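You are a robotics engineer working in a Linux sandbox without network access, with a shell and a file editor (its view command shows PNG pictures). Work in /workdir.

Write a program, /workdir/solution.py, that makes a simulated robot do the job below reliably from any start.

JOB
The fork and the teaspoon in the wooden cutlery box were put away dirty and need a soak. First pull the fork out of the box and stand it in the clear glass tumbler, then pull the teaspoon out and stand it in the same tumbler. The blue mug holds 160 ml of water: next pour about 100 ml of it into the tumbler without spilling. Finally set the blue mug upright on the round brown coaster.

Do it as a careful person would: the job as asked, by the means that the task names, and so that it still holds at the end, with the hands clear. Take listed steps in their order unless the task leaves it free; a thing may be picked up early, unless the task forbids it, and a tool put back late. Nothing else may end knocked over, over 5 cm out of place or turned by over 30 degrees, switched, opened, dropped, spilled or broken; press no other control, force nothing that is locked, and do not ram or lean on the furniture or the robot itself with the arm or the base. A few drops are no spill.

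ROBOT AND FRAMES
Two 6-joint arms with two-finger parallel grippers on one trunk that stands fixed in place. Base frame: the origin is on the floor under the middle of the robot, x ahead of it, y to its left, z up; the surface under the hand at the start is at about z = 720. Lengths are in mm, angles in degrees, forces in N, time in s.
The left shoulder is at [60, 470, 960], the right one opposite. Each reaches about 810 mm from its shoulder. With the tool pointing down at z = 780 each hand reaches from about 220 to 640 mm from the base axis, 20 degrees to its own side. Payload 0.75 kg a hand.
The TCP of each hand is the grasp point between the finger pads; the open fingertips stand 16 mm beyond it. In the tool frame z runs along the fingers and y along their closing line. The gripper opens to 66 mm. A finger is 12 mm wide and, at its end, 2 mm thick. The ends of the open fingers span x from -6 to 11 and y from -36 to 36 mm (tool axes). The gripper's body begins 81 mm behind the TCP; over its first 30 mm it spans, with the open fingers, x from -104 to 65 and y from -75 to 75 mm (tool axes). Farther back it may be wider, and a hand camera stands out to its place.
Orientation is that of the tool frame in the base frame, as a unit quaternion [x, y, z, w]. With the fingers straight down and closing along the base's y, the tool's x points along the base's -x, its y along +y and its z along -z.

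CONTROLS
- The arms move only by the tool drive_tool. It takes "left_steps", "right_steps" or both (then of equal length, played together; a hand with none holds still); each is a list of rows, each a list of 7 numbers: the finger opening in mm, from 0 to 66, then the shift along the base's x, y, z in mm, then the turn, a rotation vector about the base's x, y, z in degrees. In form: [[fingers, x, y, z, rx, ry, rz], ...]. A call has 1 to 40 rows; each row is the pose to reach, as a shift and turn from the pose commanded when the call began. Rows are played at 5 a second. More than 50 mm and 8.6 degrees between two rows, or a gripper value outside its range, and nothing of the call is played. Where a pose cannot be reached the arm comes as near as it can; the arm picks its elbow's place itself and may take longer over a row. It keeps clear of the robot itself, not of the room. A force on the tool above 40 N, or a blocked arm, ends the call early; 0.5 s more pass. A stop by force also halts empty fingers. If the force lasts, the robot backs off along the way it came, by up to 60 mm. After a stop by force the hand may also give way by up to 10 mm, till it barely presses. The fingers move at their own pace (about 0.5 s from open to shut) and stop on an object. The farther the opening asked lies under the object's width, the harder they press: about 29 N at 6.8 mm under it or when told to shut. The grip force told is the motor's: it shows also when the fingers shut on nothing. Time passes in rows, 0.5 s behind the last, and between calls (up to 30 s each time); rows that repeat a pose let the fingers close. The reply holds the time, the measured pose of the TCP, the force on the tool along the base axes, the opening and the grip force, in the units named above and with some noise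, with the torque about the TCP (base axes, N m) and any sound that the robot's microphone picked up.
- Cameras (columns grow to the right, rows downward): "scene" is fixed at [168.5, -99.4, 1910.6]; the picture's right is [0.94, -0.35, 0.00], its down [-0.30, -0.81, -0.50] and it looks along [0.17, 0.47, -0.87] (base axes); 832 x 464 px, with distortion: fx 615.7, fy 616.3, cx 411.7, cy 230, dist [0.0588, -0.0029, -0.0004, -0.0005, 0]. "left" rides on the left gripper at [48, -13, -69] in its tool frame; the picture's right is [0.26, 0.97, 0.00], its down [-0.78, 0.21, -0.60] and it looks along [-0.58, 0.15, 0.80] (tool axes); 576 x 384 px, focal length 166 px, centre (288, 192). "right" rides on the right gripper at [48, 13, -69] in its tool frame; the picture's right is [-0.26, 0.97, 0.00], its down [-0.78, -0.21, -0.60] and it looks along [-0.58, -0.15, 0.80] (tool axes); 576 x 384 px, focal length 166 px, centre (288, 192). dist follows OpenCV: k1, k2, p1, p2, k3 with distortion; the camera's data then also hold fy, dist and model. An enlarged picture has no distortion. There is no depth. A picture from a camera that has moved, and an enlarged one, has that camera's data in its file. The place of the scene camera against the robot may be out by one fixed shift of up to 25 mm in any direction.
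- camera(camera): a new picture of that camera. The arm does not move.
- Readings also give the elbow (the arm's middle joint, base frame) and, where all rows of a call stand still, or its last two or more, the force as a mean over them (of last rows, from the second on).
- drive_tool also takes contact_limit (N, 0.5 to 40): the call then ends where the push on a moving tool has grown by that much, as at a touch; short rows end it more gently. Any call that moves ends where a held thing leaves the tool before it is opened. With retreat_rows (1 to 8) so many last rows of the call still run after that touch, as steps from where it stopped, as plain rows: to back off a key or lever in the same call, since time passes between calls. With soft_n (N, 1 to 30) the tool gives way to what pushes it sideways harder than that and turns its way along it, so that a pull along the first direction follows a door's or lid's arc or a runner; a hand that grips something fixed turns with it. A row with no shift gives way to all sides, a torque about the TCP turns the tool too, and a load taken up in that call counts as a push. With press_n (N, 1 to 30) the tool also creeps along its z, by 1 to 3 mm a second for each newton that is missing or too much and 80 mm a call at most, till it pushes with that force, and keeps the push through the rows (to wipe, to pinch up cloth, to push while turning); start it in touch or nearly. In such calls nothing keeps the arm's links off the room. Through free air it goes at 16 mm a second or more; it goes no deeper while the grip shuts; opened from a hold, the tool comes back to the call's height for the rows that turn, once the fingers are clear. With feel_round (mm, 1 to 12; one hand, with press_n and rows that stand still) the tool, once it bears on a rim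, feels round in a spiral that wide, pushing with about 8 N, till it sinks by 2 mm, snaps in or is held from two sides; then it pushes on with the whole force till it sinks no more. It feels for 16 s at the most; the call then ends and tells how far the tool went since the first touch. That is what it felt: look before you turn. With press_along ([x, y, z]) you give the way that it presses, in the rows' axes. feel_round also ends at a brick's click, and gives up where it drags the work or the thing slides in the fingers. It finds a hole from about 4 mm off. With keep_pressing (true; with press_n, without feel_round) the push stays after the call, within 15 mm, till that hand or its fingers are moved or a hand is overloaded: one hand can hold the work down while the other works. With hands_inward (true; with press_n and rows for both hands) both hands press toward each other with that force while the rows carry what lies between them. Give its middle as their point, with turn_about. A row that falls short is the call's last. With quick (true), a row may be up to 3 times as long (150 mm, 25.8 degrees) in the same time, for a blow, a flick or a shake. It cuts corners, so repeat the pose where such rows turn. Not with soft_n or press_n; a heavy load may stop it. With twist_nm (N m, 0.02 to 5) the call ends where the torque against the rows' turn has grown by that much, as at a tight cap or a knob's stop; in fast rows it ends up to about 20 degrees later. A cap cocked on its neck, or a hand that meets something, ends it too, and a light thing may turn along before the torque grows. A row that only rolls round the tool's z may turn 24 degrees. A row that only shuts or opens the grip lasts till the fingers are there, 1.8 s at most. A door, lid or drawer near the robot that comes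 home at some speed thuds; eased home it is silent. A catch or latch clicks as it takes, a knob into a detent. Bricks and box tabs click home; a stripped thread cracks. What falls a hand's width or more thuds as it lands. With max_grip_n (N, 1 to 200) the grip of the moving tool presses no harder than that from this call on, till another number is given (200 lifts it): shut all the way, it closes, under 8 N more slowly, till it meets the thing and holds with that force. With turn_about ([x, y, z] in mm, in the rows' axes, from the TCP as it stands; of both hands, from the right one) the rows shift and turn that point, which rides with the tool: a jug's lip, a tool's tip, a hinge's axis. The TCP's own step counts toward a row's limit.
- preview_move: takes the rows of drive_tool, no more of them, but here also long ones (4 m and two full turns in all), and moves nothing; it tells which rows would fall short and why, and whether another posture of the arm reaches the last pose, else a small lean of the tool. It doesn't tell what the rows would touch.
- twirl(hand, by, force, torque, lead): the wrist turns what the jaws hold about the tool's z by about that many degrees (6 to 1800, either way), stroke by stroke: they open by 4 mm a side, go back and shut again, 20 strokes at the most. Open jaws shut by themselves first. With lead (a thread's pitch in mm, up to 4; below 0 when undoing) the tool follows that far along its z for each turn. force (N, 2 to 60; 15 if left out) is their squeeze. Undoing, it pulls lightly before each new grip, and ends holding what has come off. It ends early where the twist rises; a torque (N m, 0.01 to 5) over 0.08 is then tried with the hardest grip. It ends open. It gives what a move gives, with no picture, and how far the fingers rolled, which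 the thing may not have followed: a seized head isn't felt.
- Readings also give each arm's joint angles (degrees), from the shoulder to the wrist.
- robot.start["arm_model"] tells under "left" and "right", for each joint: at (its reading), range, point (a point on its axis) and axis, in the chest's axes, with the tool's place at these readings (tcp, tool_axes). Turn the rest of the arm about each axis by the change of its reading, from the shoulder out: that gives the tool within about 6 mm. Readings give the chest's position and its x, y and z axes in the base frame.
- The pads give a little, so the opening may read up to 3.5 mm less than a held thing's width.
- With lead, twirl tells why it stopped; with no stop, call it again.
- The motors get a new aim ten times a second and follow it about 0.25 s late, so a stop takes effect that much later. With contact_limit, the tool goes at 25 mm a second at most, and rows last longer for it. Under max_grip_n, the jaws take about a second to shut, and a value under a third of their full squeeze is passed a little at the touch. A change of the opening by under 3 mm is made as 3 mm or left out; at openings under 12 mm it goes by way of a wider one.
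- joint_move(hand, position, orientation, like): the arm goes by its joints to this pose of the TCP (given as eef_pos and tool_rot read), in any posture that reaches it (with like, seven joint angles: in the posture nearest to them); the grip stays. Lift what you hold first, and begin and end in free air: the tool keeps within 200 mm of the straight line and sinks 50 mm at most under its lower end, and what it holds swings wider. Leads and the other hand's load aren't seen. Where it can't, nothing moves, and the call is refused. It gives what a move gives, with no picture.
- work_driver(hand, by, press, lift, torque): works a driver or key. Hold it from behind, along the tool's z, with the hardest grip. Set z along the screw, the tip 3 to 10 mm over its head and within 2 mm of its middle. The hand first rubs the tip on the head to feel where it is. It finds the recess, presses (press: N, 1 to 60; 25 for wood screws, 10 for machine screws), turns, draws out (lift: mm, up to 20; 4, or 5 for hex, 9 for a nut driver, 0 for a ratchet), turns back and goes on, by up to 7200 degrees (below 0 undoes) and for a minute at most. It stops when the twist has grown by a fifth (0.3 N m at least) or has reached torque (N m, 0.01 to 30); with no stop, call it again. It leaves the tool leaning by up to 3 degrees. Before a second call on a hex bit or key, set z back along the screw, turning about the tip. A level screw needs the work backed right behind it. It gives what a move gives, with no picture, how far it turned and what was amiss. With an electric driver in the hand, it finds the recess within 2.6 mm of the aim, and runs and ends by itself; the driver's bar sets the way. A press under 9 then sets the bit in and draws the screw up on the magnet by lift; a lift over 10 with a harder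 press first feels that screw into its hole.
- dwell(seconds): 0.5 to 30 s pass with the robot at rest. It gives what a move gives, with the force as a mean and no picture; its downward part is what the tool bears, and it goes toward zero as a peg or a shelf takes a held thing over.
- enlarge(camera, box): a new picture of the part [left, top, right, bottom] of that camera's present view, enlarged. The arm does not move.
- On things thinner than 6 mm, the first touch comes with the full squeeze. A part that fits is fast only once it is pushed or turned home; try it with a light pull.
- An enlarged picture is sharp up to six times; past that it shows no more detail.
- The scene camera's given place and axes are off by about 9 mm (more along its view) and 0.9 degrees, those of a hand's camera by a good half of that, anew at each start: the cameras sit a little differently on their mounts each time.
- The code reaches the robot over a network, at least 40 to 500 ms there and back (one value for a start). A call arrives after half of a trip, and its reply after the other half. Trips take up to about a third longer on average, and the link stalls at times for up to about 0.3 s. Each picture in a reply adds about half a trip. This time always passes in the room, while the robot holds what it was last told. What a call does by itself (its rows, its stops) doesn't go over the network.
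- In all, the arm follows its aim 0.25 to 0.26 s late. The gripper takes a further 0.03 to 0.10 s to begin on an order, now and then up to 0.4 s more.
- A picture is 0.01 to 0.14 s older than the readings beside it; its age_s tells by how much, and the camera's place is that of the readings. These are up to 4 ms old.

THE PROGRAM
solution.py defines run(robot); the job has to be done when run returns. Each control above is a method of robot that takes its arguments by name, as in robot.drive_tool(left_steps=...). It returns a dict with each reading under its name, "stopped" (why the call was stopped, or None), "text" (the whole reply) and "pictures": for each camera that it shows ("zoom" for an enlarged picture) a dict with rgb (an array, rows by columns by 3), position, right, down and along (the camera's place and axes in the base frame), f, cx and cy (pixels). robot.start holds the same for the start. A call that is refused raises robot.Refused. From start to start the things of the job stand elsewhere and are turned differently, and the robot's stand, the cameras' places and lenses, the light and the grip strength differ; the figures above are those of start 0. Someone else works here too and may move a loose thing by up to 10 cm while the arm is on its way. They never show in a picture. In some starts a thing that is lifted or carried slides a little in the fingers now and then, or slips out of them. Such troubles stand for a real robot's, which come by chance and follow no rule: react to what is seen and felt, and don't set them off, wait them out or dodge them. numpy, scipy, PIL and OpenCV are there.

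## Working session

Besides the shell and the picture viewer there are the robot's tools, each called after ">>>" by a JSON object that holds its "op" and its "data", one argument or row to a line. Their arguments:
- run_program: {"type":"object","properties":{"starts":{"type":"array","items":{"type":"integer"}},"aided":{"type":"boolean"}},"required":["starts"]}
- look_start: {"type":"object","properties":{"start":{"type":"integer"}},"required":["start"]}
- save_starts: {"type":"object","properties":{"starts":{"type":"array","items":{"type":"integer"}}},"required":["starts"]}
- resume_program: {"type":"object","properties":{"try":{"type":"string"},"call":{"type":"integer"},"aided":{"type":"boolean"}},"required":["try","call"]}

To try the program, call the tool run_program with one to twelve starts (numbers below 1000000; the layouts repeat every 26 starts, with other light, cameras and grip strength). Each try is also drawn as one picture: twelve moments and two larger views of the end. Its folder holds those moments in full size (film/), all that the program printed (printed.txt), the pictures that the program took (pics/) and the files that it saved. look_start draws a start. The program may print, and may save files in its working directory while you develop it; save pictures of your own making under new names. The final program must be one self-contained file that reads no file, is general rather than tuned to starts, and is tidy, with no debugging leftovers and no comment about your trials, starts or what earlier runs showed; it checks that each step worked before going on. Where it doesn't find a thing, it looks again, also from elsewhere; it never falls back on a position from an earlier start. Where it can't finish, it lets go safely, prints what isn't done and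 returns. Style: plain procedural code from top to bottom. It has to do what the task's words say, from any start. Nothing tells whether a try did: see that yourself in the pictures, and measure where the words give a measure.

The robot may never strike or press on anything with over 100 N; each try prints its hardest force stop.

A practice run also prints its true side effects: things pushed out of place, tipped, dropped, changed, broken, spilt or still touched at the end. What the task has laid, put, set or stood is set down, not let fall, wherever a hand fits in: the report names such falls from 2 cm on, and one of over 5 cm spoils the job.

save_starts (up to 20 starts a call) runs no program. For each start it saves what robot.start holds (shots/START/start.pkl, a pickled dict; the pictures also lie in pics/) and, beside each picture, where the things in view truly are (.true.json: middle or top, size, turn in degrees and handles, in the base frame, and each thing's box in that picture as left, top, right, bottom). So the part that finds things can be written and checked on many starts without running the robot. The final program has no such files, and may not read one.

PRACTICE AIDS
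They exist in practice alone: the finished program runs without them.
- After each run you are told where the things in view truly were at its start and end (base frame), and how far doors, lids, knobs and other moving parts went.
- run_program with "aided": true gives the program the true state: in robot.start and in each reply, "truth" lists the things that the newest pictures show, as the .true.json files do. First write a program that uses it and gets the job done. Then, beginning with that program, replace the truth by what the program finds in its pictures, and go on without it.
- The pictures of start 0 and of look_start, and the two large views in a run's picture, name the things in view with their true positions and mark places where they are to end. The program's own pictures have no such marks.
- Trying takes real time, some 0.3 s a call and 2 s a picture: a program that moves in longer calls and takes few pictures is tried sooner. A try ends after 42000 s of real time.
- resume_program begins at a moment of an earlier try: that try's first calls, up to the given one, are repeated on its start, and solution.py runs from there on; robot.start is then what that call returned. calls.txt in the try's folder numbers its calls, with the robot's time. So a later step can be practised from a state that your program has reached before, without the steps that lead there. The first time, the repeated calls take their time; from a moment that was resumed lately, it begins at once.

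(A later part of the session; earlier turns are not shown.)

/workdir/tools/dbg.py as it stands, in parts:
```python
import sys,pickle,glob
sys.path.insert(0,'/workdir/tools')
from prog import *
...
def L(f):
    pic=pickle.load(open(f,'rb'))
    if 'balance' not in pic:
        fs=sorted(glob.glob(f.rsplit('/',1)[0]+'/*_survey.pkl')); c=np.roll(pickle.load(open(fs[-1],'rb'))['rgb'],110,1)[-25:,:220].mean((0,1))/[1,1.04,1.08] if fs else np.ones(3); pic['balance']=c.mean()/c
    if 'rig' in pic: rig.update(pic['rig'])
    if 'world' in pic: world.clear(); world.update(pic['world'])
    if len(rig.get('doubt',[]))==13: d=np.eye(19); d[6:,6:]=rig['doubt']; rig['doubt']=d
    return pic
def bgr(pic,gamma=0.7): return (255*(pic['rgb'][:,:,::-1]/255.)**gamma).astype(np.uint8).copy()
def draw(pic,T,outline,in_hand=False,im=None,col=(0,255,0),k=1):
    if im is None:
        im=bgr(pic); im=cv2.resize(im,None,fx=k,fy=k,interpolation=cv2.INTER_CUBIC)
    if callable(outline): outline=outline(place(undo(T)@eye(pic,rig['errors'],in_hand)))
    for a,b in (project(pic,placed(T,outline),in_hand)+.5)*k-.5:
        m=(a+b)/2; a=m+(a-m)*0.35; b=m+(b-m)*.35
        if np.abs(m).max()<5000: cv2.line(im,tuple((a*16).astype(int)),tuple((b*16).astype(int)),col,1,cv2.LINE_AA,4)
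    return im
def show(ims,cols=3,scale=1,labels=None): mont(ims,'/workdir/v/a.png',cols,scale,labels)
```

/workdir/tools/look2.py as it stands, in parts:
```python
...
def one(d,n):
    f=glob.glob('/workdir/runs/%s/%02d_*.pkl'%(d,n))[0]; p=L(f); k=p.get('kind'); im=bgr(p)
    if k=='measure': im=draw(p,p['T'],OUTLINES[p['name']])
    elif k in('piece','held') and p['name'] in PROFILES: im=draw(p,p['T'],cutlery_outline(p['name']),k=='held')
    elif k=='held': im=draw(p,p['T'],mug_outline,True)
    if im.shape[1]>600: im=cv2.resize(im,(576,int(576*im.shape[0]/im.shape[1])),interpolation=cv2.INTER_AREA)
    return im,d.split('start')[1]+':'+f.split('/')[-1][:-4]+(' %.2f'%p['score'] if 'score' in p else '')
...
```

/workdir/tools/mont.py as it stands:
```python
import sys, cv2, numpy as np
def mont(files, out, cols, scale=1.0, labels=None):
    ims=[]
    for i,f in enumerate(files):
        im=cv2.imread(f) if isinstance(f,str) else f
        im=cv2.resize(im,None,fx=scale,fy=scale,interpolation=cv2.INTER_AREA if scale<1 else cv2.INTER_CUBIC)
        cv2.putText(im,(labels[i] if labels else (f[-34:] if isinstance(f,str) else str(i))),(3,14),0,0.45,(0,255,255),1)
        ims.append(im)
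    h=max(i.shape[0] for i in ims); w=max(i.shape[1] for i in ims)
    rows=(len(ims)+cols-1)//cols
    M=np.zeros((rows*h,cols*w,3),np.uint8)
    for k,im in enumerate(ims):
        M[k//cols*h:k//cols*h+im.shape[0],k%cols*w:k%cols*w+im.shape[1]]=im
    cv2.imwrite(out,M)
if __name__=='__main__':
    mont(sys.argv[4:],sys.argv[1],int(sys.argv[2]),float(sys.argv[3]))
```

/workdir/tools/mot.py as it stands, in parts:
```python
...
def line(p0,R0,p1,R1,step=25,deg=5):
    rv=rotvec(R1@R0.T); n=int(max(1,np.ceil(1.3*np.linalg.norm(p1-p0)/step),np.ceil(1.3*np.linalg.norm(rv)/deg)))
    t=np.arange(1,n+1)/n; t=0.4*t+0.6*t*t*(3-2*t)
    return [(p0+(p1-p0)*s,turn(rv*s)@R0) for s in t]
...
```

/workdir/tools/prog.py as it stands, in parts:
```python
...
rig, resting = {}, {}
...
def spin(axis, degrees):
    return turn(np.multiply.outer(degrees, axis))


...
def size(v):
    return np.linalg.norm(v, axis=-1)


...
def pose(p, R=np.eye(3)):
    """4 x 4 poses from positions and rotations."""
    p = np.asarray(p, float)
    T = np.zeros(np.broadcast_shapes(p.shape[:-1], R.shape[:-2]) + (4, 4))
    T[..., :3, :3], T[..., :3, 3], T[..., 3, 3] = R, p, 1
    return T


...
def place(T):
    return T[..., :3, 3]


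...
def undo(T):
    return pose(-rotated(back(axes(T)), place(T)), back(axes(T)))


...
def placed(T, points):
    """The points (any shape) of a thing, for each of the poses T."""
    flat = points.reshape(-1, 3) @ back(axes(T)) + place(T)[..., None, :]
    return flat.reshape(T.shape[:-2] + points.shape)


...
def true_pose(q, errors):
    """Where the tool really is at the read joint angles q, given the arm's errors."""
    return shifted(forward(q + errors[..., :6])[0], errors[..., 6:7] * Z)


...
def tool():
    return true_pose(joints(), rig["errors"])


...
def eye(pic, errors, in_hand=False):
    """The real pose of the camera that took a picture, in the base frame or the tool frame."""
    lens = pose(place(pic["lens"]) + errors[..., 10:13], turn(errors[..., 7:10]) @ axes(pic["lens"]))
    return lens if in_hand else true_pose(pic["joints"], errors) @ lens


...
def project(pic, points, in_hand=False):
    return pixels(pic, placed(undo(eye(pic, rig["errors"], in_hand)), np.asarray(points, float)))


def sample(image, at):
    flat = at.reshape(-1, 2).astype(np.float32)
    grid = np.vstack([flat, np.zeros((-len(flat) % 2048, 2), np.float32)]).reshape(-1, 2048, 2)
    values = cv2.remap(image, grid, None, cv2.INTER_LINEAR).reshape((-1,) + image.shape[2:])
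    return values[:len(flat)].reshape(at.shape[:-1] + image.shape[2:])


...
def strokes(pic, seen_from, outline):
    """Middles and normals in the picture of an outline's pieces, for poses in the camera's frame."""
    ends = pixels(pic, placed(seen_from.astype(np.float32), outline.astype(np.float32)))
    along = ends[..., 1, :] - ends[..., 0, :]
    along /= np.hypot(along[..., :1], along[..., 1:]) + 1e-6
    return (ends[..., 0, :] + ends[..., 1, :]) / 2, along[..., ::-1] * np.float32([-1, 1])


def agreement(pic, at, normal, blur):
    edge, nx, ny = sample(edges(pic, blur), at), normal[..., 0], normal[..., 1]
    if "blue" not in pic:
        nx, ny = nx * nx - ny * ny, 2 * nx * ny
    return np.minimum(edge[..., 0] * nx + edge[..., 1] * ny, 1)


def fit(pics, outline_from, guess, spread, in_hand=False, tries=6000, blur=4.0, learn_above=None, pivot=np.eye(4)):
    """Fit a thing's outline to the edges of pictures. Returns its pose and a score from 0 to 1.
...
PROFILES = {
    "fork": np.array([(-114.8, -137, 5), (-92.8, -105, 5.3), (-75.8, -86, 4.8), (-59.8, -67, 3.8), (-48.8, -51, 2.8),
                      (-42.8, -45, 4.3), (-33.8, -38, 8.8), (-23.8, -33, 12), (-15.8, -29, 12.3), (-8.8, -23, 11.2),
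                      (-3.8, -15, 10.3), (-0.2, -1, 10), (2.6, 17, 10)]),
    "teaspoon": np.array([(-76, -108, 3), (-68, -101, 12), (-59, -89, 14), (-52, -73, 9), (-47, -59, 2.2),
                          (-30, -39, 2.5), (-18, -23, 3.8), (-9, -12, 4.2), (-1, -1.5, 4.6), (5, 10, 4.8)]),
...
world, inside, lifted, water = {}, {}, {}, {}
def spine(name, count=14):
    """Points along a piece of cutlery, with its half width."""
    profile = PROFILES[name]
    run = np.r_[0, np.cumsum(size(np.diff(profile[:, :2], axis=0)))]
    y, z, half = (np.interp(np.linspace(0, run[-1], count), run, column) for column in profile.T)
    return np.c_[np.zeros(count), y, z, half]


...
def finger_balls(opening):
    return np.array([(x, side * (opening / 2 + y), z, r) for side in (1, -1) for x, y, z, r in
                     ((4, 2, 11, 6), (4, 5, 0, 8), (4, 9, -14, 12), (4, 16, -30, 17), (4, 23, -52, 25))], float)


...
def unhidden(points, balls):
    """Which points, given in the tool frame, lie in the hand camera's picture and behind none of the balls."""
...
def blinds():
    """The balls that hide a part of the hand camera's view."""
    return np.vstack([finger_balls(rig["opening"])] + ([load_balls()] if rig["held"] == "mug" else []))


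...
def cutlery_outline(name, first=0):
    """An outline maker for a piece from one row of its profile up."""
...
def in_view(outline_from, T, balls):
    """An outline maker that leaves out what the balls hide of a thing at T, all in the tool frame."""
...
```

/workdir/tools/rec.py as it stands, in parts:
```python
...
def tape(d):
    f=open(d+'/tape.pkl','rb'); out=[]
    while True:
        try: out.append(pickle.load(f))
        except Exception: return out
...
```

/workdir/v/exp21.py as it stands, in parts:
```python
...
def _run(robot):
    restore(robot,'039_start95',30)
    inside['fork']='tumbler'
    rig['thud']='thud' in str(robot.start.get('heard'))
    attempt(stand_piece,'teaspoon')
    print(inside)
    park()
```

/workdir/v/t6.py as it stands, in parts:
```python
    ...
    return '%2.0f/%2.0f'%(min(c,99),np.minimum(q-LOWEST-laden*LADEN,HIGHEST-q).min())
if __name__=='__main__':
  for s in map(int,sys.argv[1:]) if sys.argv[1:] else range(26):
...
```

View /workdir/v/a.png

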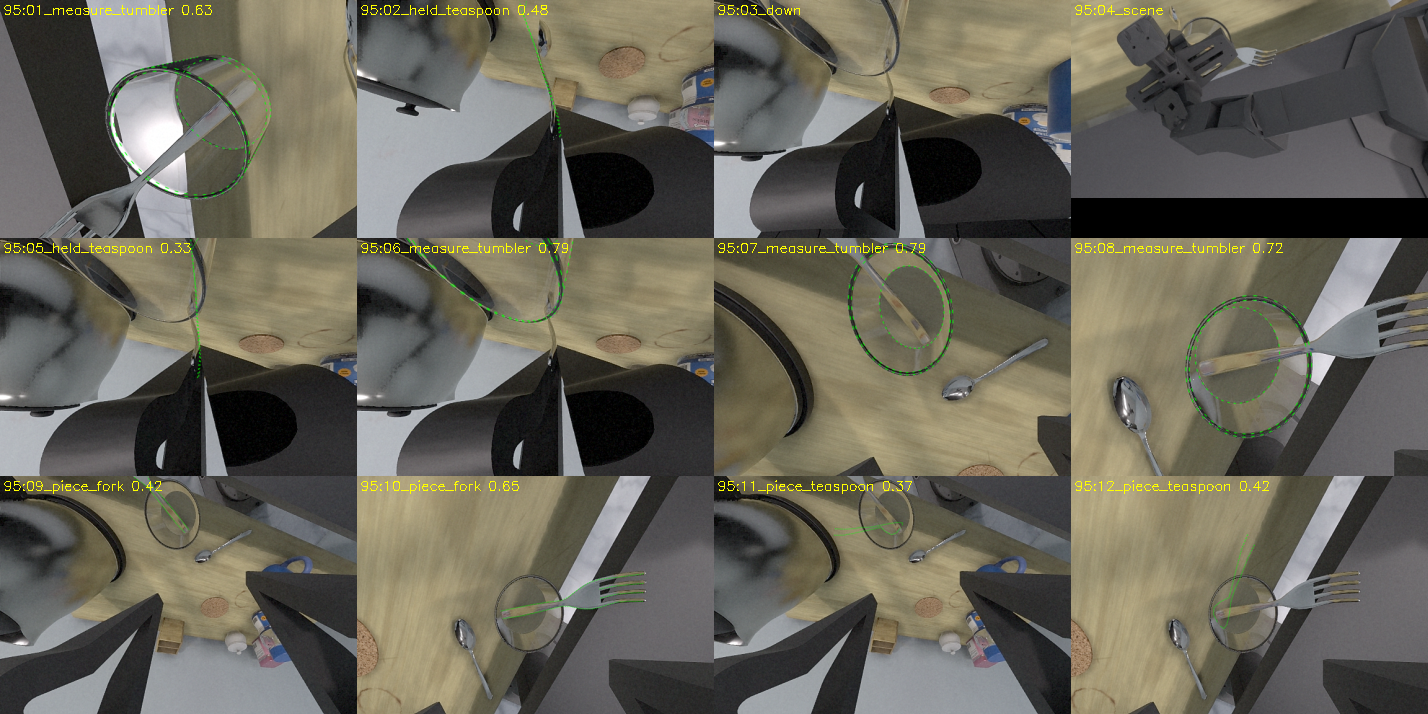

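```bash
cd /workdir && cat > v/t51.py <<'E'
import sys; sys.path.insert(0,'/workdir/tools')
from dbg import *
ims=[]
for d,n in (('039_start95',30),('041_start95',2),('041_start95',5)):
    p=L(glob.glob('/workdir/runs/%s/%02d_*'%(d,n))[0])
    im=draw(p,p['T'],cutlery_outline('teaspoon'),True,k=3); im=draw(p,p['guess'],cutlery_outline('teaspoon'),True,im=im,col=(0,0,255),k=3)
    ims.append(im[:750,620:1220]); print(place(tool() if 0 else true_pose(p['joints'],rig['errors'])), placed(true_pose(p['joints'],rig['errors'])@p['T'],spine('teaspoon')[0,:3]), place(world['tumbler']),p['joints'])
show(ims,3,0.85)
E
python3 v/t51.py; cat runs/041_start95/calls.txt | sed -n 105,135p
```

```text
[ 604.  -139.9  955.6] [ 641.9 -222.1  853.9] [ 232.8 -230.4  721.5] [ 44.1  37.8  80.7 -88.9  43.6  72.9]
[ 269.2 -166.7  951.3] [ 240.5 -227.1  831.5] [ 233.  -230.8  720. ] [ 78.3   7.5 115.  -47.1  69.8  84.6]
[ 253.3 -184.4  852.1] [ 224.6 -215.5  723.3] [ 233.  -230.8  720. ] [ 80.   17.1 125.3 -53.1  57.7 102. ]
105 189.9 s drive_tool
106 191.0 s dwell
107 191.2 s enlarge
108 198.2 s drive_tool
109 199.9 s drive_tool
110 201.0 s dwell
111 201.1 s enlarge
112 207.1 s drive_tool
113 208.2 s dwell
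114 208.3 s enlarge
115 211.9 s drive_tool
116 214.2 s drive_tool
117 215.6 s drive_tool
118 216.7 s dwell
119 216.9 s camera
120 217.0 s enlarge
121 218.2 s dwell
122 218.3 s enlarge
123 219.6 s dwell
124 219.7 s enlarge
125 221.9 s drive_tool
126 224.6 s drive_tool
127 226.0 s drive_tool
128 229.6 s drive_tool
129 230.7 s dwell
130 230.8 s enlarge
131 232.2 s dwell
132 232.3 s enlarge
133 237.9 s drive_tool
134 239.0 s dwell
135 239.2 s enlarge
```

View /workdir/v/a.png

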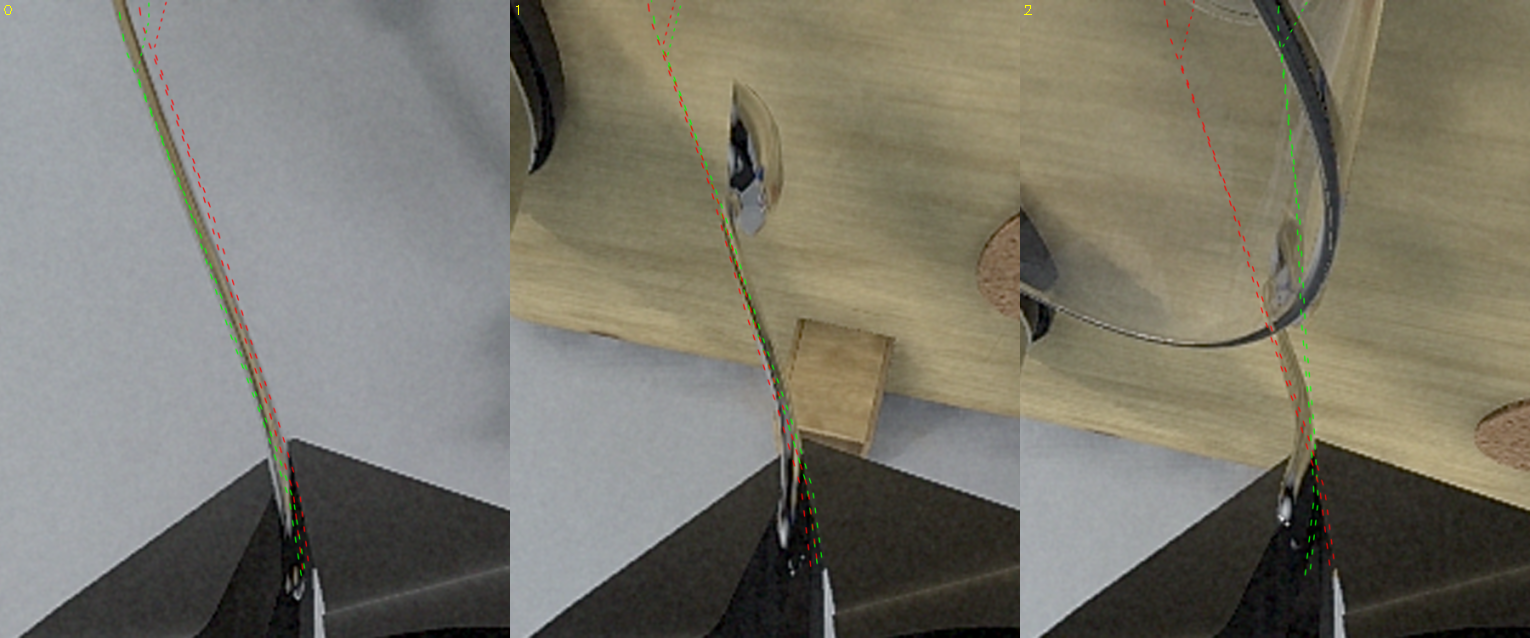

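```bash
cd /workdir; cat > v/t52.py <<'E'
import sys; sys.path.insert(0,'/workdir/tools')
from dbg import *
name=sys.argv[1]; ims=[]; labs=[]
for d in sorted(sum([glob.glob('/workdir/runs/%s_start*'%r) for r in sys.argv[2:]],[])):
    fs=sorted(glob.glob(d+'/*_held_%s.pkl'%name),key=lambda f:int(f.split('/')[-1].split('_')[0]))[:2]
    for f in fs:
        p=L(f); lens=place(eye(p,rig['errors'],True))
        # rectify about the plane y=0: rows = angle from tool z, cols = sideways
        a,s=np.meshgrid(np.radians(np.linspace(14,-36,400)),np.linspace(-0.2,0.2,130),indexing='ij')
        pts=lens+100*np.dstack([np.sin(a),s-lens[1]/110,np.cos(a)])
        im=sample(bgr(p),project(p,pts,True)); ims.append(im); labs.append(d.split('start')[1]+' %.2f'%p['score'])
show(ims,12,1,labs)
E
python3 v/t52.py teaspoon 039; grep -h "lifted" runs/039_*/log.txt runs/035_*/log.txt | awk '{printf "%s/%s ", $5,$6}'
```

```text
3.2/33.2 0.0/28.3 1.5/32.2 0.7/33.5 1.3/32.6 0.0/28.7 1.4/33.4 0.0/31.9 1.5/33.4 0.0/30.0 1.6/32.3 0.0/31.7 1.4/31.7 0.0/28.1 1.6/32.8 1.2/32.8 1.4/33.3 0.0/30.7 3.0/32.9 1.2/33.1 2.4/27.9 0.0/22.3 1.3/32.4 0.0/30.6 1.5/32.9 0.0/31.4 1.8/33.4 1.1/32.5 1.6/32.9 1.2/33.3 2.2/33.2 1.2/33.0 2.9/32.9 1.4/32.6 1.3/29.2 0.0/28.2 2.7/33.6 0.0/30.8 1.2/33.3 0.0/31.0 1.3/31.1 0.0/29.8 1.9/33.0 1.4/32.9 1.5/32.9 0.0/30.2 1.5/31.2 0.0/29.4 
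```

View /workdir/v/a.png

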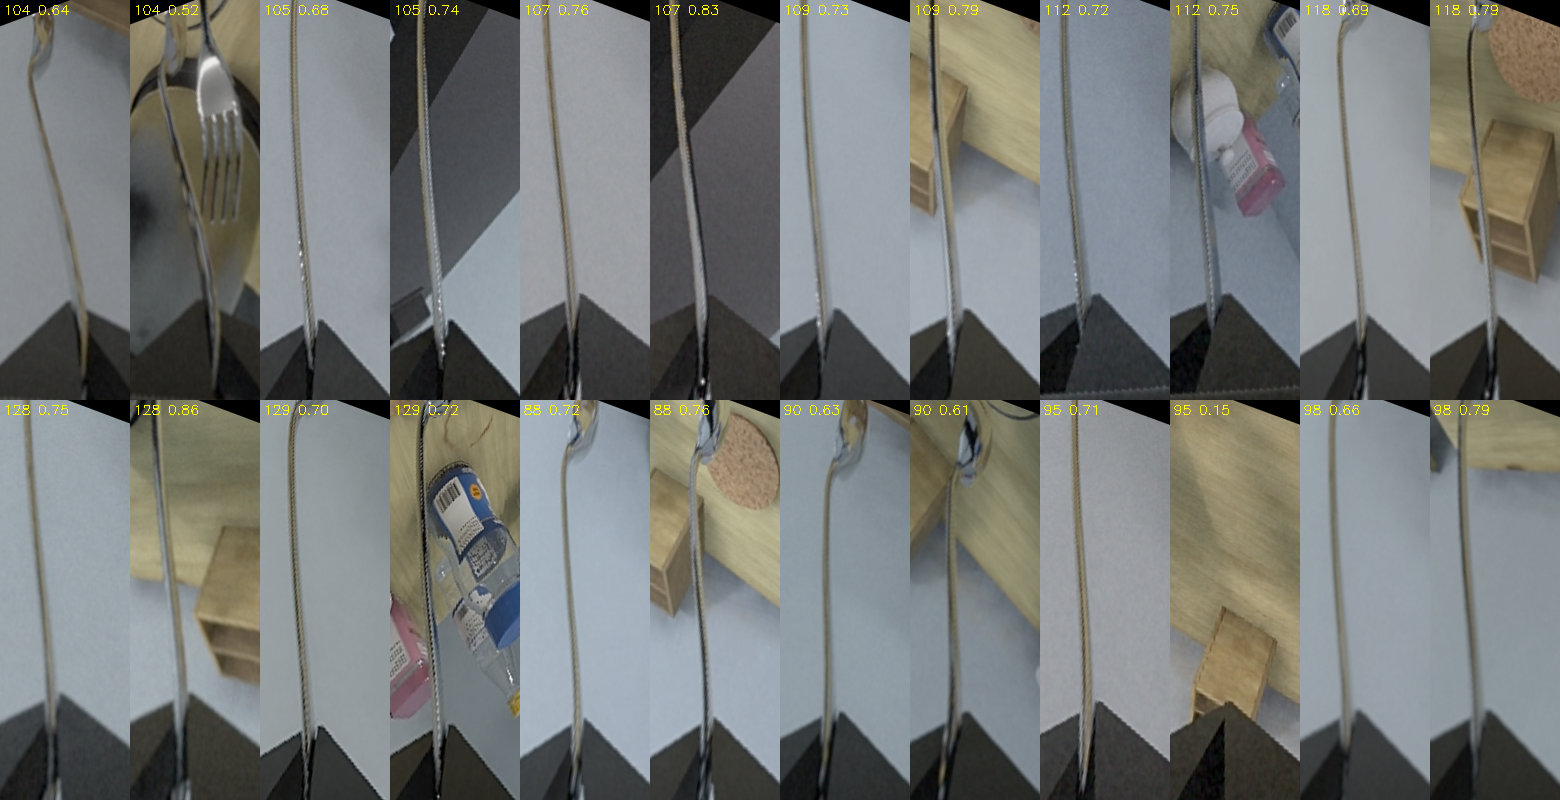

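```bash
cd /workdir && python3 v/t52.py fork 039; cat > v/t53.py <<'E'
import sys; sys.path.insert(0,'/workdir/tools')
from dbg import *
for d in sorted(glob.glob('/workdir/runs/03[59]_start*')):
    out=[]
    for f in sorted(glob.glob(d+'/*_*.pkl'),key=lambda f:int(f.split('/')[-1].split('_')[0])):
        if 'tumbler' not in f and 'held' not in f: continue
        p=L(f); n=rig['held']
        if n not in PROFILES: continue
        T=true_pose(p['joints'],rig['errors']); c=placed(T@undo(rig['hold']),spine(n)[:,:3]).mean(0)-placed(T,np.array([4,0,3.]))
        out.append('%s%s:%d'%(n[0],'V' if 'tumbler' in f else '',abs(np.cross(c,Z)@T[:3,1])))
    print(d[-11:],' '.join(out))
E
python3 v/t53.py
```

```text
35_start102 f:20 fV:52 f:0 f:0 fV:2 t:6 tV:35 t:18 t:17 tV:16
35_start103 f:19 fV:51 fV:18 f:18 f:17 fV:19 t:7 tV:33 t:0 t:1 tV:4
035_start71 f:22 fV:8 fV:23 f:23 f:20 fV:18 t:18 tV:41 tV:22 t:22 t:19 tV:21
035_start73 f:21 fV:50 f:4 f:3 fV:1 t:12 tV:51 t:18 t:17 tV:17
035_start78 f:22 fV:15 fV:1 f:1 f:2 fV:2 t:18 tV:27 t:0 t:2 tV:2
035_start79 f:18 fV:45 f:16 f:18 fV:19 t:0 tV:45 t:2 t:5 tV:3
035_start80 f:22 fV:40 fV:3 f:3 f:2 fV:1 t:18 tV:37 t:29 t:29 tV:29
035_start81 f:21 fV:62 f:14 f:14 fV:13 t:6 tV:43 t:29 t:27 tV:28
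035_start83 f:20 fV:47 f:16 f:17 fV:21 t:6 tV:46 t:27 t:26 tV:25
035_start84 f:20 fV:42 fV:5 f:5 f:6 fV:5 t:13 tV:14 t:3 t:6 tV:6
035_start86 f:20 fV:45 f:0 f:3 fV:1 t:0 tV:40 t:2 t:3 tV:3
035_start92 f:21 fV:44 f:18 f:19 fV:20 t:6 tV:38 t:19 t:20 tV:20
39_start104 f:22 fV:22 fV:0 f:0 f:1 fV:2 t:17 tV:30 t:1 t:1 tV:4
39_start105 f:19 fV:52 f:18 f:19 fV:16 t:0 tV:40 t:0 t:3 tV:3
39_start107 f:20 fV:46 f:3 f:2 fV:1 t:6 tV:44 t:20 t:20 tV:19
39_start109 f:21 fV:48 f:17 f:13 fV:18 t:6 tV:35 t:16 t:15 tV:14
39_start112 f:19 fV:48 f:0 f:2 fV:2 t:0 tV:42 t:2 t:3 tV:2
39_start118 f:20 fV:36 f:17 f:17 fV:18 t:7 tV:45 t:19 t:20 tV:21
39_start128 f:19 fV:61 f:16 f:15 fV:16 t:6 tV:43 t:18 t:16 tV:17
39_start129 f:22 fV:57 f:3 f:3 fV:3 t:7 tV:43 t:1 t:2 tV:1
039_start88 f:22 fV:31 fV:6 f:6 f:1 fV:0 t:13 tV:20 t:2 t:3 tV:2
039_start90 f:21 fV:33 fV:18 fV:17 t:12 tV:12 t:0 t:0 tV:2
039_start95 f:22 fV:36 f:18 f:18 fV:18 t:7 tV:49 t:17 t:17 tV:17
039_start98 f:20 fV:42 f:17 f:20 fV:25 t:6 tV:42 t:0 t:1 tV:0
```

View /workdir/v/a.png

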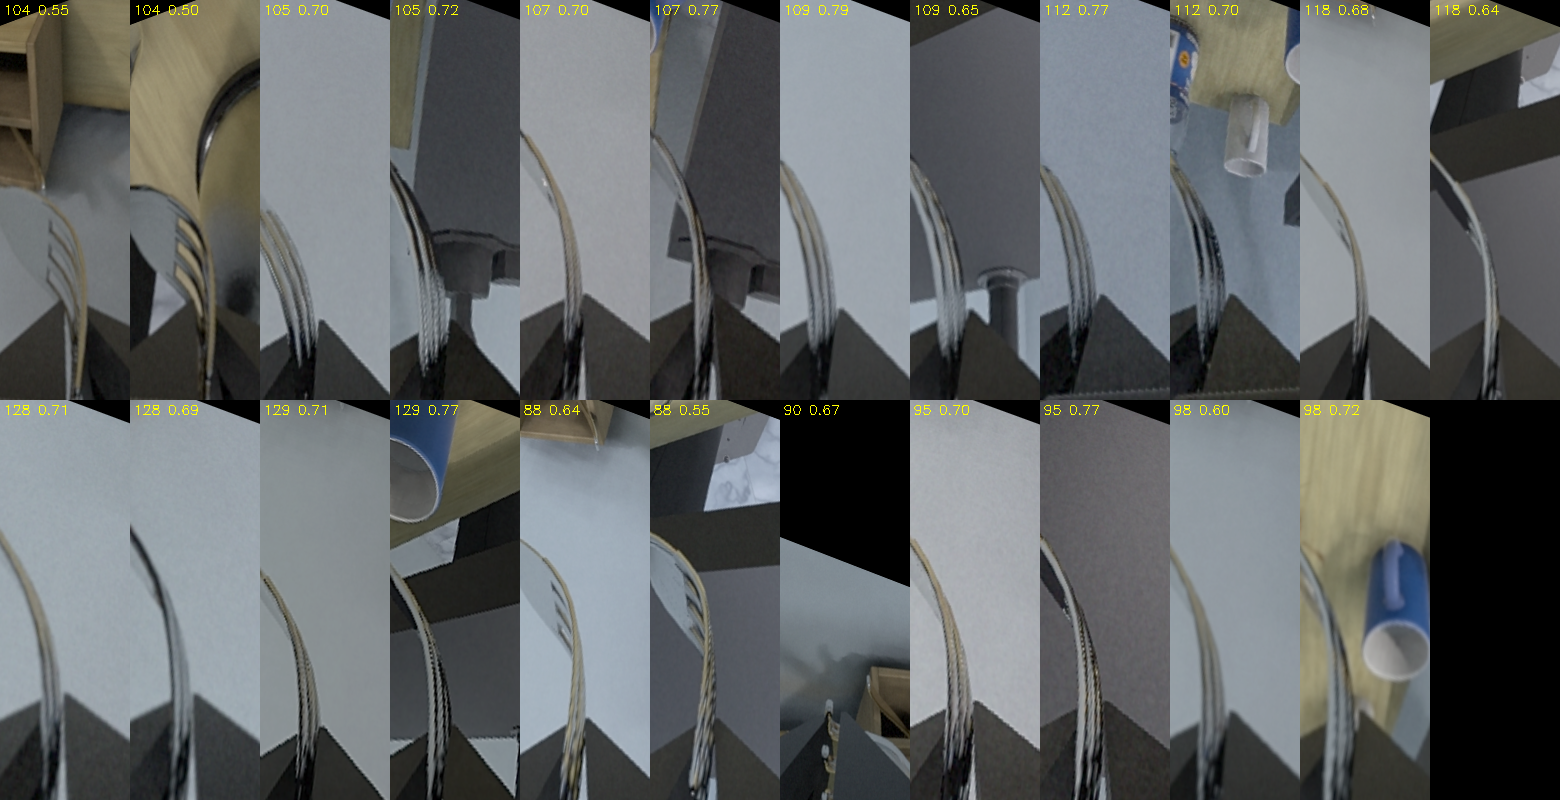

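```bash
cd /workdir && cat > v/t54.py <<'E'
import sys; sys.path.insert(0,'/workdir/tools')
from dbg import *
def swings(p,name,guess):
    out=[]
    for sw in (-30,-15,0,15,30,45,60):
        g=pose([4,0,6],spin(Y,-sw))@pose([-4,0,-6])@guess
        vis=unhidden(placed(g,spine(name)[:,:3]),finger_balls(3)).mean()
        T,s=fit([p],in_view(cutlery_outline(name),g,blinds()),g,[2,1.5,2.5,4,4,3],True,tries=3000)
        out.append((sw,s,vis,T))
    return out
if __name__=='__main__':
    ims=[]
    for a in sys.argv[1:]:
        d,n=a.split(':'); p=L(glob.glob('/workdir/runs/%s/%02d_*'%(d.replace('_','_start'),int(n)))[0])
        o=swings(p,p['name'],p['guess']); print(a,' '.join('%d:%.2f(%.1f)'%x[:3] for x in o))
        for x in o[2::2]: ims.append(draw(p,x[3],cutlery_outline(p['name']),True,k=3)[:750,720:1120])
    show(ims,6,0.65)
E
python3 v/t54.py 041_95:2 041_95:5
```

```text
041_95:2 -30:0.50(0.4) -15:0.48(0.4) 0:0.48(0.4) 15:0.64(0.6) 30:0.56(0.9) 45:0.54(0.9) 60:0.51(0.8)
041_95:5 -30:0.33(0.4) -15:0.39(0.4) 0:0.33(0.5) 15:0.41(0.6) 30:0.42(0.9) 45:0.51(0.9) 60:0.52(0.8)
```

View /workdir/v/a.png

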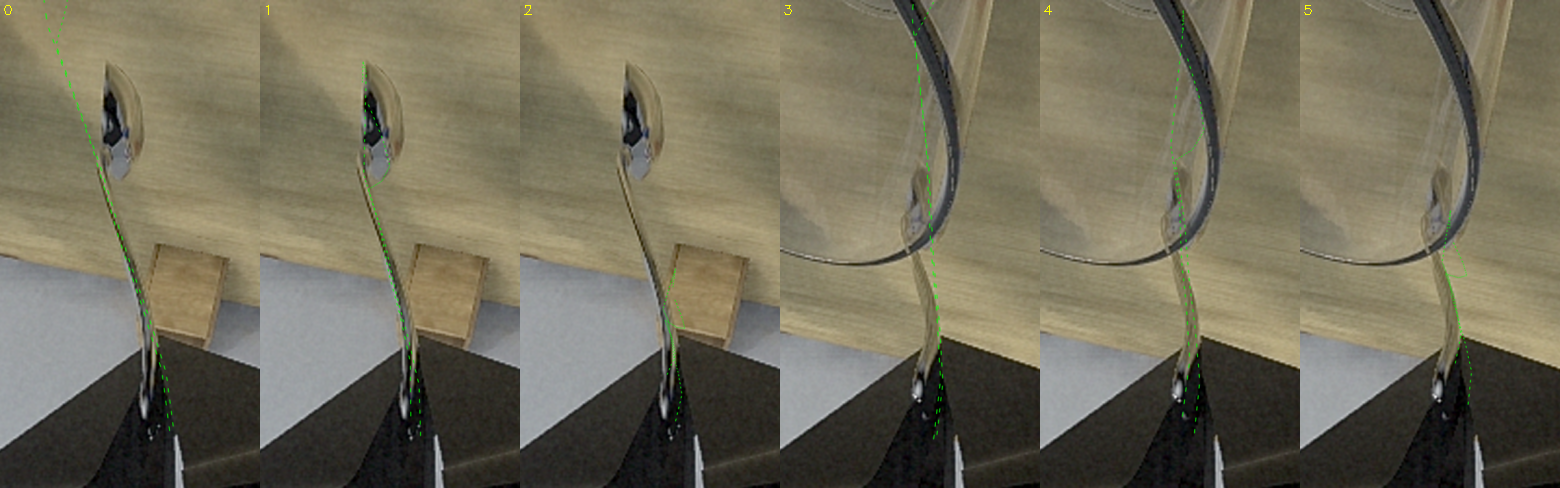

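```bash
cd /workdir && cat > v/t54.py <<'E'
import sys; sys.path.insert(0,'/workdir/tools')
from dbg import *
def evidence(p,name,T):
    o=in_view(cutlery_outline(name),T,blinds())(Z)
    L_=size(np.diff(project(p,placed(T,o),True),axis=1))[:,0]/p['f']
    a=agreement(p,*strokes(p,undo(eye(p,rig['errors'],True))@T,o),1.0)
    return (L_*(a-0.3)).sum()
def swings(p,name,guess):
    out=[]
    for sw in (0,15,30,45):
        g=pose([4,0,6],spin(Y,-sw))@pose([-4,0,-6])@guess
        T,s=fit([p],in_view(cutlery_outline(name),g,blinds()),g,[2,1.5,2.5,4,4,3] if sw else [2,1.5,2.5,4,3,2],True,tries=3000)
        f0,f1=(placed(t,spine(name)[0,:3])-[4,0,6] for t in (guess,T))
        ang=np.degrees(np.arctan2(f1[2],f1[0])-np.arctan2(f0[2],f0[0]))
        out.append((ang,s,evidence(p,name,T),T))
    return out
if __name__=='__main__':
    fs=sum([sorted(glob.glob('/workdir/runs/%s/*held_%s*'%(d,n))) for d,n in (('041_*','tea'),('039_*','tea'),('039_*','fork'))],[])
    for f in fs:
        p=L(f); o=swings(p,p['name'],p['guess']); b=np.argmax([x[2] for x in o])
        print(f[14:-4].replace('start','').replace('_held',''),' '.join('%3d:%.2f/%.2f'%x[:3] for x in o),'<<' if abs(o[b][0])>8 else '')
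E
python3 v/t54.py
```

```text
041_95/02_teaspoon   1:0.48/0.33  25:0.64/0.29  31:0.56/0.50  39:0.54/0.41 <<
041_95/05_teaspoon   1:0.33/0.09  24:0.41/0.16  25:0.42/0.21  45:0.51/0.27 <<
039_104/38_teaspoon  -3:0.64/0.72  10:0.49/0.33  25:0.39/0.24  39:0.38/0.13 
039_104/40_teaspoon   0:0.54/0.52  13:0.50/0.39  23:0.38/0.23  39:0.49/0.21 
039_104/41_teaspoon  -3:0.61/0.54  16:0.53/0.42  28:0.54/0.39  51:0.53/0.15 
039_105/41_teaspoon   0:0.68/0.76  11:0.59/0.76  26:0.46/0.39  43:0.44/0.30 
039_105/43_teaspoon   0:0.76/0.96  10:0.59/0.70  28:0.51/0.50  45:0.54/0.38 
039_105/44_teaspoon   5:0.67/0.61  13:0.66/0.72  24:0.57/0.55  42:0.51/0.31 <<
039_107/41_teaspoon   1:0.80/0.94  12:0.70/0.88  28:0.45/0.35  41:0.40/0.21 
039_107/43_teaspoon   0:0.83/1.05  16:0.67/0.72  28:0.50/0.43  42:0.48/0.35 
039_107/44_teaspoon   1:0.82/1.05  17:0.58/0.60  28:0.57/0.55  35:0.54/0.40 
039_109/42_teaspoon  -1:0.73/0.88  14:0.70/0.89  23:0.53/0.63  43:0.38/0.25 <<
039_109/44_teaspoon   0:0.81/1.08  15:0.71/0.90  36:0.61/0.50  39:0.60/0.56 
039_109/45_teaspoon   2:0.80/1.01  15:0.71/0.92  27:0.55/0.63  47:0.56/0.36 
039_112/30_teaspoon  -3:0.72/0.86  15:0.63/0.66  31:0.41/0.27  46:0.45/0.27 
039_112/32_teaspoon   0:0.75/0.97  12:0.65/0.78  27:0.59/0.62  42:0.61/0.51 
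039_112/33_teaspoon   1:0.72/0.84   7:0.67/0.87  32:0.54/0.56  43:0.51/0.41 
039_118/41_teaspoon  -2:0.71/0.82  15:0.51/0.42  29:0.48/0.32  39:0.45/0.28 
039_118/43_teaspoon   0:0.79/1.01  12:0.65/0.75  30:0.49/0.37  37:0.51/0.36 
039_118/44_teaspoon   0:0.72/0.87   9:0.63/0.75  25:0.51/0.42  47:0.45/0.23 
039_128/41_teaspoon   2:0.76/0.92  13:0.72/0.87  26:0.44/0.39  42:0.38/0.20 
039_128/43_teaspoon   1:0.85/1.08  11:0.77/1.02  26:0.58/0.57  39:0.53/0.43 
039_128/44_teaspoon   0:0.77/0.90  11:0.65/0.86  27:0.50/0.52  42:0.53/0.42 
039_129/30_teaspoon  -3:0.70/0.89  13:0.53/0.58  29:0.47/0.37  43:0.42/0.29 
039_129/32_teaspoon   0:0.73/0.90  17:0.70/0.73  22:0.67/0.76  40:0.67/0.59 
039_129/33_teaspoon   0:0.66/0.76  11:0.61/0.81  21:0.57/0.58  41:0.49/0.35 <<
039_88/31_teaspoon  -2:0.72/0.85  12:0.55/0.54  25:0.45/0.30  37:0.42/0.25 
039_88/33_teaspoon   0:0.76/0.95  16:0.59/0.61  25:0.60/0.51  40:0.57/0.38 
039_88/34_teaspoon   1:0.64/0.77  12:0.48/0.50  25:0.46/0.32  43:0.41/0.23 
039_90/29_teaspoon  -3:0.63/0.69   5:0.57/0.61  27:0.43/0.22  38:0.36/0.16 
039_90/31_teaspoon   1:0.63/0.72  16:0.54/0.41  27:0.45/0.24  40:0.38/0.19 
039_90/32_teaspoon   2:0.50/0.25  12:0.49/0.42  32:0.43/0.20  50:0.47/0.08 <<
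039_95/30_teaspoon   0:0.71/0.81  12:0.59/0.70  29:0.42/0.27  41:0.41/0.28 
039_95/32_teaspoon  -4:0.11/-0.45  10:0.06/-0.51  32:0.05/-0.41  48:0.07/-0.31 <<
039_95/33_teaspoon   4:0.18/-0.27  16:0.22/-0.25  27:0.27/-0.18  38:0.20/-0.25 <<
039_98/30_teaspoon  -4:0.71/0.84  11:0.57/0.68  29:0.41/0.27  43:0.40/0.24 
039_98/32_teaspoon   1:0.79/1.02  10:0.60/0.79  31:0.50/0.46  41:0.49/0.37 
039_98/33_teaspoon  -1:0.58/0.58  12:0.54/0.56  28:0.46/0.36  47:0.51/0.29 
039_104/25_fork  -3:0.54/0.59   2:0.56/0.49  18:0.26/-0.04  55:0.46/0.08 
039_104/28_fork   2:0.52/0.53   9:0.56/0.45  17:0.40/0.06  35:0.29/-0.15 
039_104/29_fork   1:0.60/0.68   3:0.62/0.71  30:0.43/0.05  57:0.34/0.05 
039_105/29_fork  -3:0.71/1.47   8:0.75/1.71  25:0.68/1.38  36:0.64/0.98 <<
039_105/31_fork   2:0.71/1.45  10:0.69/1.44  25:0.65/1.23  48:0.53/0.47 
039_105/32_fork   3:0.71/1.51   9:0.72/1.57  20:0.55/0.97  33:0.56/0.80 <<
039_107/29_fork  -2:0.69/1.30   8:0.58/1.03  23:0.53/0.45  29:0.49/0.26 
039_107/31_fork   1:0.77/1.58  10:0.71/1.29  17:0.63/1.00  29:0.51/0.42 
039_107/32_fork   0:0.71/1.40  11:0.68/1.25  20:0.58/0.82  33:0.42/0.34 
039_109/30_fork   0:0.79/1.79   5:0.69/1.56  25:0.59/0.92  29:0.57/0.84 
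039_109/32_fork   4:0.67/1.31  15:0.65/1.23  22:0.63/1.09  26:0.61/0.92 
039_109/33_fork  -4:0.68/1.44  13:0.60/1.01  21:0.55/0.78  27:0.48/0.55 
039_112/18_fork   0:0.76/1.60   4:0.66/1.46  20:0.60/0.92  32:0.59/0.75 
039_112/20_fork   0:0.72/1.46  12:0.67/1.24  19:0.66/1.19  31:0.54/0.60 
039_112/21_fork   1:0.67/1.31  11:0.60/1.02  22:0.60/0.96  27:0.56/0.74 
039_118/29_fork   0:0.68/1.16   8:0.64/0.97  21:0.55/0.44  28:0.48/0.24 
039_118/31_fork   0:0.63/1.01   7:0.61/0.99  19:0.54/0.50  27:0.41/0.24 
039_118/32_fork   0:0.64/1.02   7:0.60/0.85  16:0.53/0.56  32:0.44/0.16 
039_128/29_fork  -3:0.71/1.37  11:0.58/0.78  19:0.55/0.70  28:0.44/0.28 
039_128/31_fork  -2:0.69/1.40  11:0.65/1.16  21:0.60/0.85  30:0.49/0.46 
039_128/32_fork   1:0.67/1.24  11:0.58/1.00  21:0.49/0.75  44:0.31/0.08 
039_129/18_fork   0:0.72/1.35   7:0.66/1.15  17:0.53/0.58  25:0.51/0.45 
039_129/20_fork   0:0.78/1.57   7:0.70/1.33  18:0.62/0.80  25:0.49/0.38 
039_129/21_fork   0:0.69/1.28  11:0.67/1.16  17:0.60/0.79  30:0.43/0.28 
039_88/18_fork   1:0.68/1.18   3:0.70/1.19  16:0.47/0.33  24:0.40/0.13 
039_88/21_fork   3:0.55/0.84   8:0.56/0.80  12:0.53/0.71  32:0.35/-0.01 
039_88/22_fork   3:0.51/0.73   6:0.54/0.72  20:0.46/0.24  30:0.34/-0.05 
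039_90/18_fork   1:0.61/0.14   7:0.25/0.04  22:0.17/-0.26  44:0.11/-0.37 
039_95/18_fork  -2:0.73/1.40   9:0.56/0.91  20:0.54/0.59  26:0.47/0.28 
039_95/20_fork   0:0.78/1.48  11:0.62/0.98  19:0.59/0.70  27:0.51/0.43 
039_95/21_fork   0:0.75/1.41   7:0.61/1.22  20:0.55/0.62  28:0.46/0.34 
039_98/18_fork   0:0.60/0.99   5:0.56/0.95  19:0.51/0.50  22:0.48/0.38 
039_98/20_fork  -2:0.72/1.52  11:0.64/0.97  19:0.63/0.82  26:0.53/0.47 
039_98/21_fork  -1:0.71/1.44  10:0.68/1.22  15:0.59/0.86  27:0.50/0.50 
```

```bash
cd /workdir && python3 - <<'E'
import sys; sys.path.insert(0,'tools')
from rec import tape
import glob
def seq(d):
    t=tape(d); out=[]; 
    for i,(n,k,r) in enumerate(t[1:],1):
        if n!='drive_tool': continue
        h='right' if 'right_steps' in k else 'left'
        o=k[h+'_steps'][-1][0]
        if o==0: out.append('%d:%.1f/%.1f'%(i,r[h+'_grip_width'],r[h+'_finger_force']))
        elif out and out[-1]!='|': out.append('|')
    return ' '.join(out)
print(seq('runs/039_start95')); print(seq('runs/040_start95')); print(seq('runs/041_start95'))
for s in (104,107,98): print(s,seq('runs/039_start%d'%s)[:420])
E
```

```text
61:2.4/28.0 62:2.4/27.9 65:2.4/28.0 66:2.4/27.7 69:2.4/27.9 72:2.4/28.4 73:2.4/28.2 | 104:0.0/21.8 105:0.0/22.3 108:0.0/21.9 111:0.0/21.7 114:0.0/21.7 115:0.0/22.2 116:0.0/22.0 | 155:6.0/27.9 158:6.0/27.8 159:5.8/28.2 162:5.8/28.2 165:5.6/27.9 168:5.6/27.8 171:5.6/27.8 172:3.8/28.0 175:3.8/28.1 176:3.8/28.1 179:3.8/28.1 182:3.8/28.1 183:3.8/28.7 184:3.6/28.0 185:3.6/27.7 |
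1:0.0/21.5 4:0.0/22.0 7:0.0/21.8 12:0.0/21.7 15:0.0/21.3 |
1:0.0/21.6 4:0.0/22.3 7:0.0/22.1 8:0.0/22.0 9:0.0/22.3 |
104 83:3.2/32.9 84:3.2/33.2 87:2.6/33.1 90:2.6/32.9 95:2.6/33.4 96:2.6/33.5 | 124:0.0/28.1 125:0.0/28.3 128:0.0/26.4 131:0.0/26.7 134:0.0/26.3 135:0.0/26.4 | 165:5.8/33.1 168:5.8/32.6 169:5.8/33.4 172:4.8/33.0 173:3.8/33.2 176:3.5/33.0 181:3.5/33.4 184:3.5/33.0 185:3.5/32.9 188:3.5/32.8 189:3.5/32.6 192:3.5/33.0 193:3.5/32.7 196:3.5/33.5 197:3.5/33.5 198:3.5/33.4 199:3.5/32.7 200:3.5/32.9 |
107 73:5.3/33.4 76:5.3/32.8 77:5.3/33.2 80:5.3/32.5 83:5.3/32.9 84:5.3/33.2 85:5.3/33.1 | 106:1.3/33.1 107:1.3/32.6 110:1.3/32.3 113:1.3/32.9 116:1.3/32.8 117:1.3/32.8 | 146:0.0/28.4 147:0.0/28.7 150:0.0/28.6 153:0.0/28.3 156:0.0/28.2 157:0.0/27.9 | 187:6.6/32.9 190:6.6/33.1 191:6.6/32.8 194:6.6/32.7 195:6.6/33.2 198:6.6/32.8 201:6.6/32.7 204:6.6/32.7 209:6.6/33.1 212:6.6/33.4 213:5.6/32.8 216:5.6/33.3 217:5.6/33.0 220:5
98 58:1.4/33.2 59:1.3/32.4 62:1.3/33.5 65:1.3/32.7 68:1.3/32.8 69:1.3/32.9 | 99:0.0/31.7 100:0.0/30.6 103:0.0/30.0 106:0.0/30.2 109:0.0/30.4 110:0.0/30.9 111:0.0/30.5 | 143:3.5/32.7 146:3.7/33.0 147:3.7/32.5 150:3.7/33.1 153:3.7/33.0 156:3.5/32.9 159:3.5/32.9 160:3.5/32.7 163:3.5/33.3 164:3.5/33.2 167:3.5/33.2 172:3.5/33.1 173:3.5/33.2 174:3.5/33.1 175:3.5/33.0 176:3.5/32.5 177:3.5/32.8 |
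```

```bash
cd /workdir && cat > v/t55.py <<'E'
import sys,re; sys.path.insert(0,'/workdir/tools')
from dbg import *
rows=[]
for d in sorted(sum([glob.glob('/workdir/runs/%s_start*'%r) for r in sys.argv[1:]],[])):
    s=open(d+'/log.txt').read(); li=re.findall(r'lifted (\S+) (\S+)',s); st=re.findall(r'grasp teaspoon .* steep (\S+)',s)
    fs=sorted(glob.glob(d+'/*_held_teaspoon.pkl'),key=lambda f:int(f.split('/')[-1].split('_')[0]))
    if not fs or len(li)<2: continue
    p=L(fs[0]); line=placed(p['T'],spine('teaspoon',200)[:,:3]); i=np.abs(line[:,0]-9).argmin()
    rows.append((float(li[-1][1])/float(li[0][1]),d[14:],st[-1],li[-1],li[0][0],'z at x=9: %.1f'%line[i,2],'hold',place(p['T'])))
for r in sorted(rows,key=lambda r:r[0]): print('%.2f'%r[0],*r[1:])
E
python3 v/t55.py 034 035 039
```

```text
0.80 039_start95 32.0 ('0.0', '22.3') 2.4 z at x=9: 6.3 hold [ 3.1 -1.   2.6]
0.85 039_start104 48.0 ('0.0', '28.3') 3.2 z at x=9: 5.4 hold [6.9 1.8 3.6]
0.88 039_start107 24.0 ('0.0', '28.7') 1.3 z at x=9: 5.6 hold [ 3.5 -0.4  3. ]
0.88 034_start46 32.0 ('0.0', '26.9') 1.7 z at x=9: 4.9 hold [ 4.9 -0.1  2.5]
0.89 039_start128 24.0 ('0.0', '28.1') 1.4 z at x=9: 5.8 hold [ 3.4 -0.3  3.1]
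0.90 039_start112 24.0 ('0.0', '30.0') 1.5 z at x=9: 4.4 hold [4.8 0.3 2.6]
0.92 035_start80 40.0 ('0.0', '30.8') 2.7 z at x=9: 4.6 hold [5.9 0.  2.1]
0.92 035_start86 24.0 ('0.0', '30.2') 1.5 z at x=9: 5.2 hold [4.5 0.6 3.3]
0.92 034_start60 24.0 ('0.0', '26.8') 1.4 z at x=9: 4.1 hold [6.  0.9 2.9]
0.92 039_start88 40.0 ('0.0', '30.7') 1.4 z at x=9: 6.2 hold [6.4 1.7 4.1]
0.93 035_start81 24.0 ('0.0', '31.0') 1.2 z at x=9: 3.8 hold [6.  0.5 2.5]
0.94 035_start92 32.0 ('0.0', '29.4') 1.5 z at x=9: 4.6 hold [5.2 0.  2.5]
0.94 039_start98 32.0 ('0.0', '30.6') 1.3 z at x=9: 4.9 hold [5.5 0.5 2.8]
0.95 034_start55 24.0 ('0.0', '28.4') 1.4 z at x=9: 4.4 hold [5.5 0.8 2.9]
0.95 035_start102 24.0 ('0.0', '31.4') 1.5 z at x=9: 4.1 hold [5.8 0.7 2.8]
0.96 039_start109 24.0 ('0.0', '31.9') 1.4 z at x=9: 4.9 hold [5.3 0.9 3.3]
0.96 035_start83 24.0 ('0.0', '29.8') 1.3 z at x=9: 5.2 hold [5.3 1.1 3.6]
0.97 035_start79 24.0 ('0.0', '28.2') 1.3 z at x=9: 4.2 hold [5.9 1.2 3. ]
0.97 034_start76 32.0 ('0.7', '32.6') 1.4 z at x=9: 5.4 hold [7.  2.2 4. ]
0.97 034_start52 48.0 ('1.4', '32.9') 2.8 z at x=9: 7.2 hold [5.8 1.3 3.6]
0.97 035_start103 32.0 ('1.1', '32.5') 1.8 z at x=9: 5.0 hold [6.  1.2 3.3]
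0.98 034_start47 32.0 ('1.1', '33.0') 2.7 z at x=9: 5.3 hold [5.6 0.8 3.3]
0.98 039_start118 32.0 ('0.0', '31.7') 1.6 z at x=9: 3.3 hold [6.7 0.6 2.1]
0.99 035_start78 48.0 ('1.4', '32.6') 2.9 z at x=9: 8.4 hold [5.2 1.6 4.4]
0.99 035_start73 32.0 ('1.2', '33.0') 2.2 z at x=9: 5.1 hold [ 4.7 -0.1  2.6]
1.00 035_start84 40.0 ('1.4', '32.9') 1.9 z at x=9: 6.1 hold [6.6 1.9 4. ]
1.00 034_start77 32.0 ('1.3', '33.0') 1.8 z at x=9: 4.9 hold [5.5 0.5 2.9]
1.00 034_start48 32.0 ('0.4', '33.1') 1.6 z at x=9: 4.1 hold [6.3 0.6 2.5]
1.00 039_start129 32.0 ('1.2', '32.8') 1.6 z at x=9: 4.8 hold [5.7 0.5 2.8]
1.01 039_start90 48.0 ('1.2', '33.1') 3.0 z at x=9: 6.6 hold [ 4.7 -0.3  2.2]
1.01 034_start45 40.0 ('1.1', '33.4') 1.4 z at x=9: 4.4 hold [ 5.6 -0.3  1.9]
1.01 034_start66 32.0 ('0.8', '33.0') 2.0 z at x=9: 5.3 hold [5.9 1.2 3.6]
1.01 034_start54 40.0 ('0.8', '32.9') 3.2 z at x=9: 4.5 hold [ 5.6 -0.3  2.1]
1.01 035_start71 48.0 ('1.2', '33.3') 1.6 z at x=9: 6.5 hold [5.1 0.1 2.6]
1.02 034_start53 24.0 ('1.0', '30.7') 1.4 z at x=9: 5.5 hold [4.7 0.9 3.5]
1.04 039_start105 24.0 ('0.7', '33.5') 1.5 z at x=9: 5.3 hold [4.5 0.5 3.3]
```

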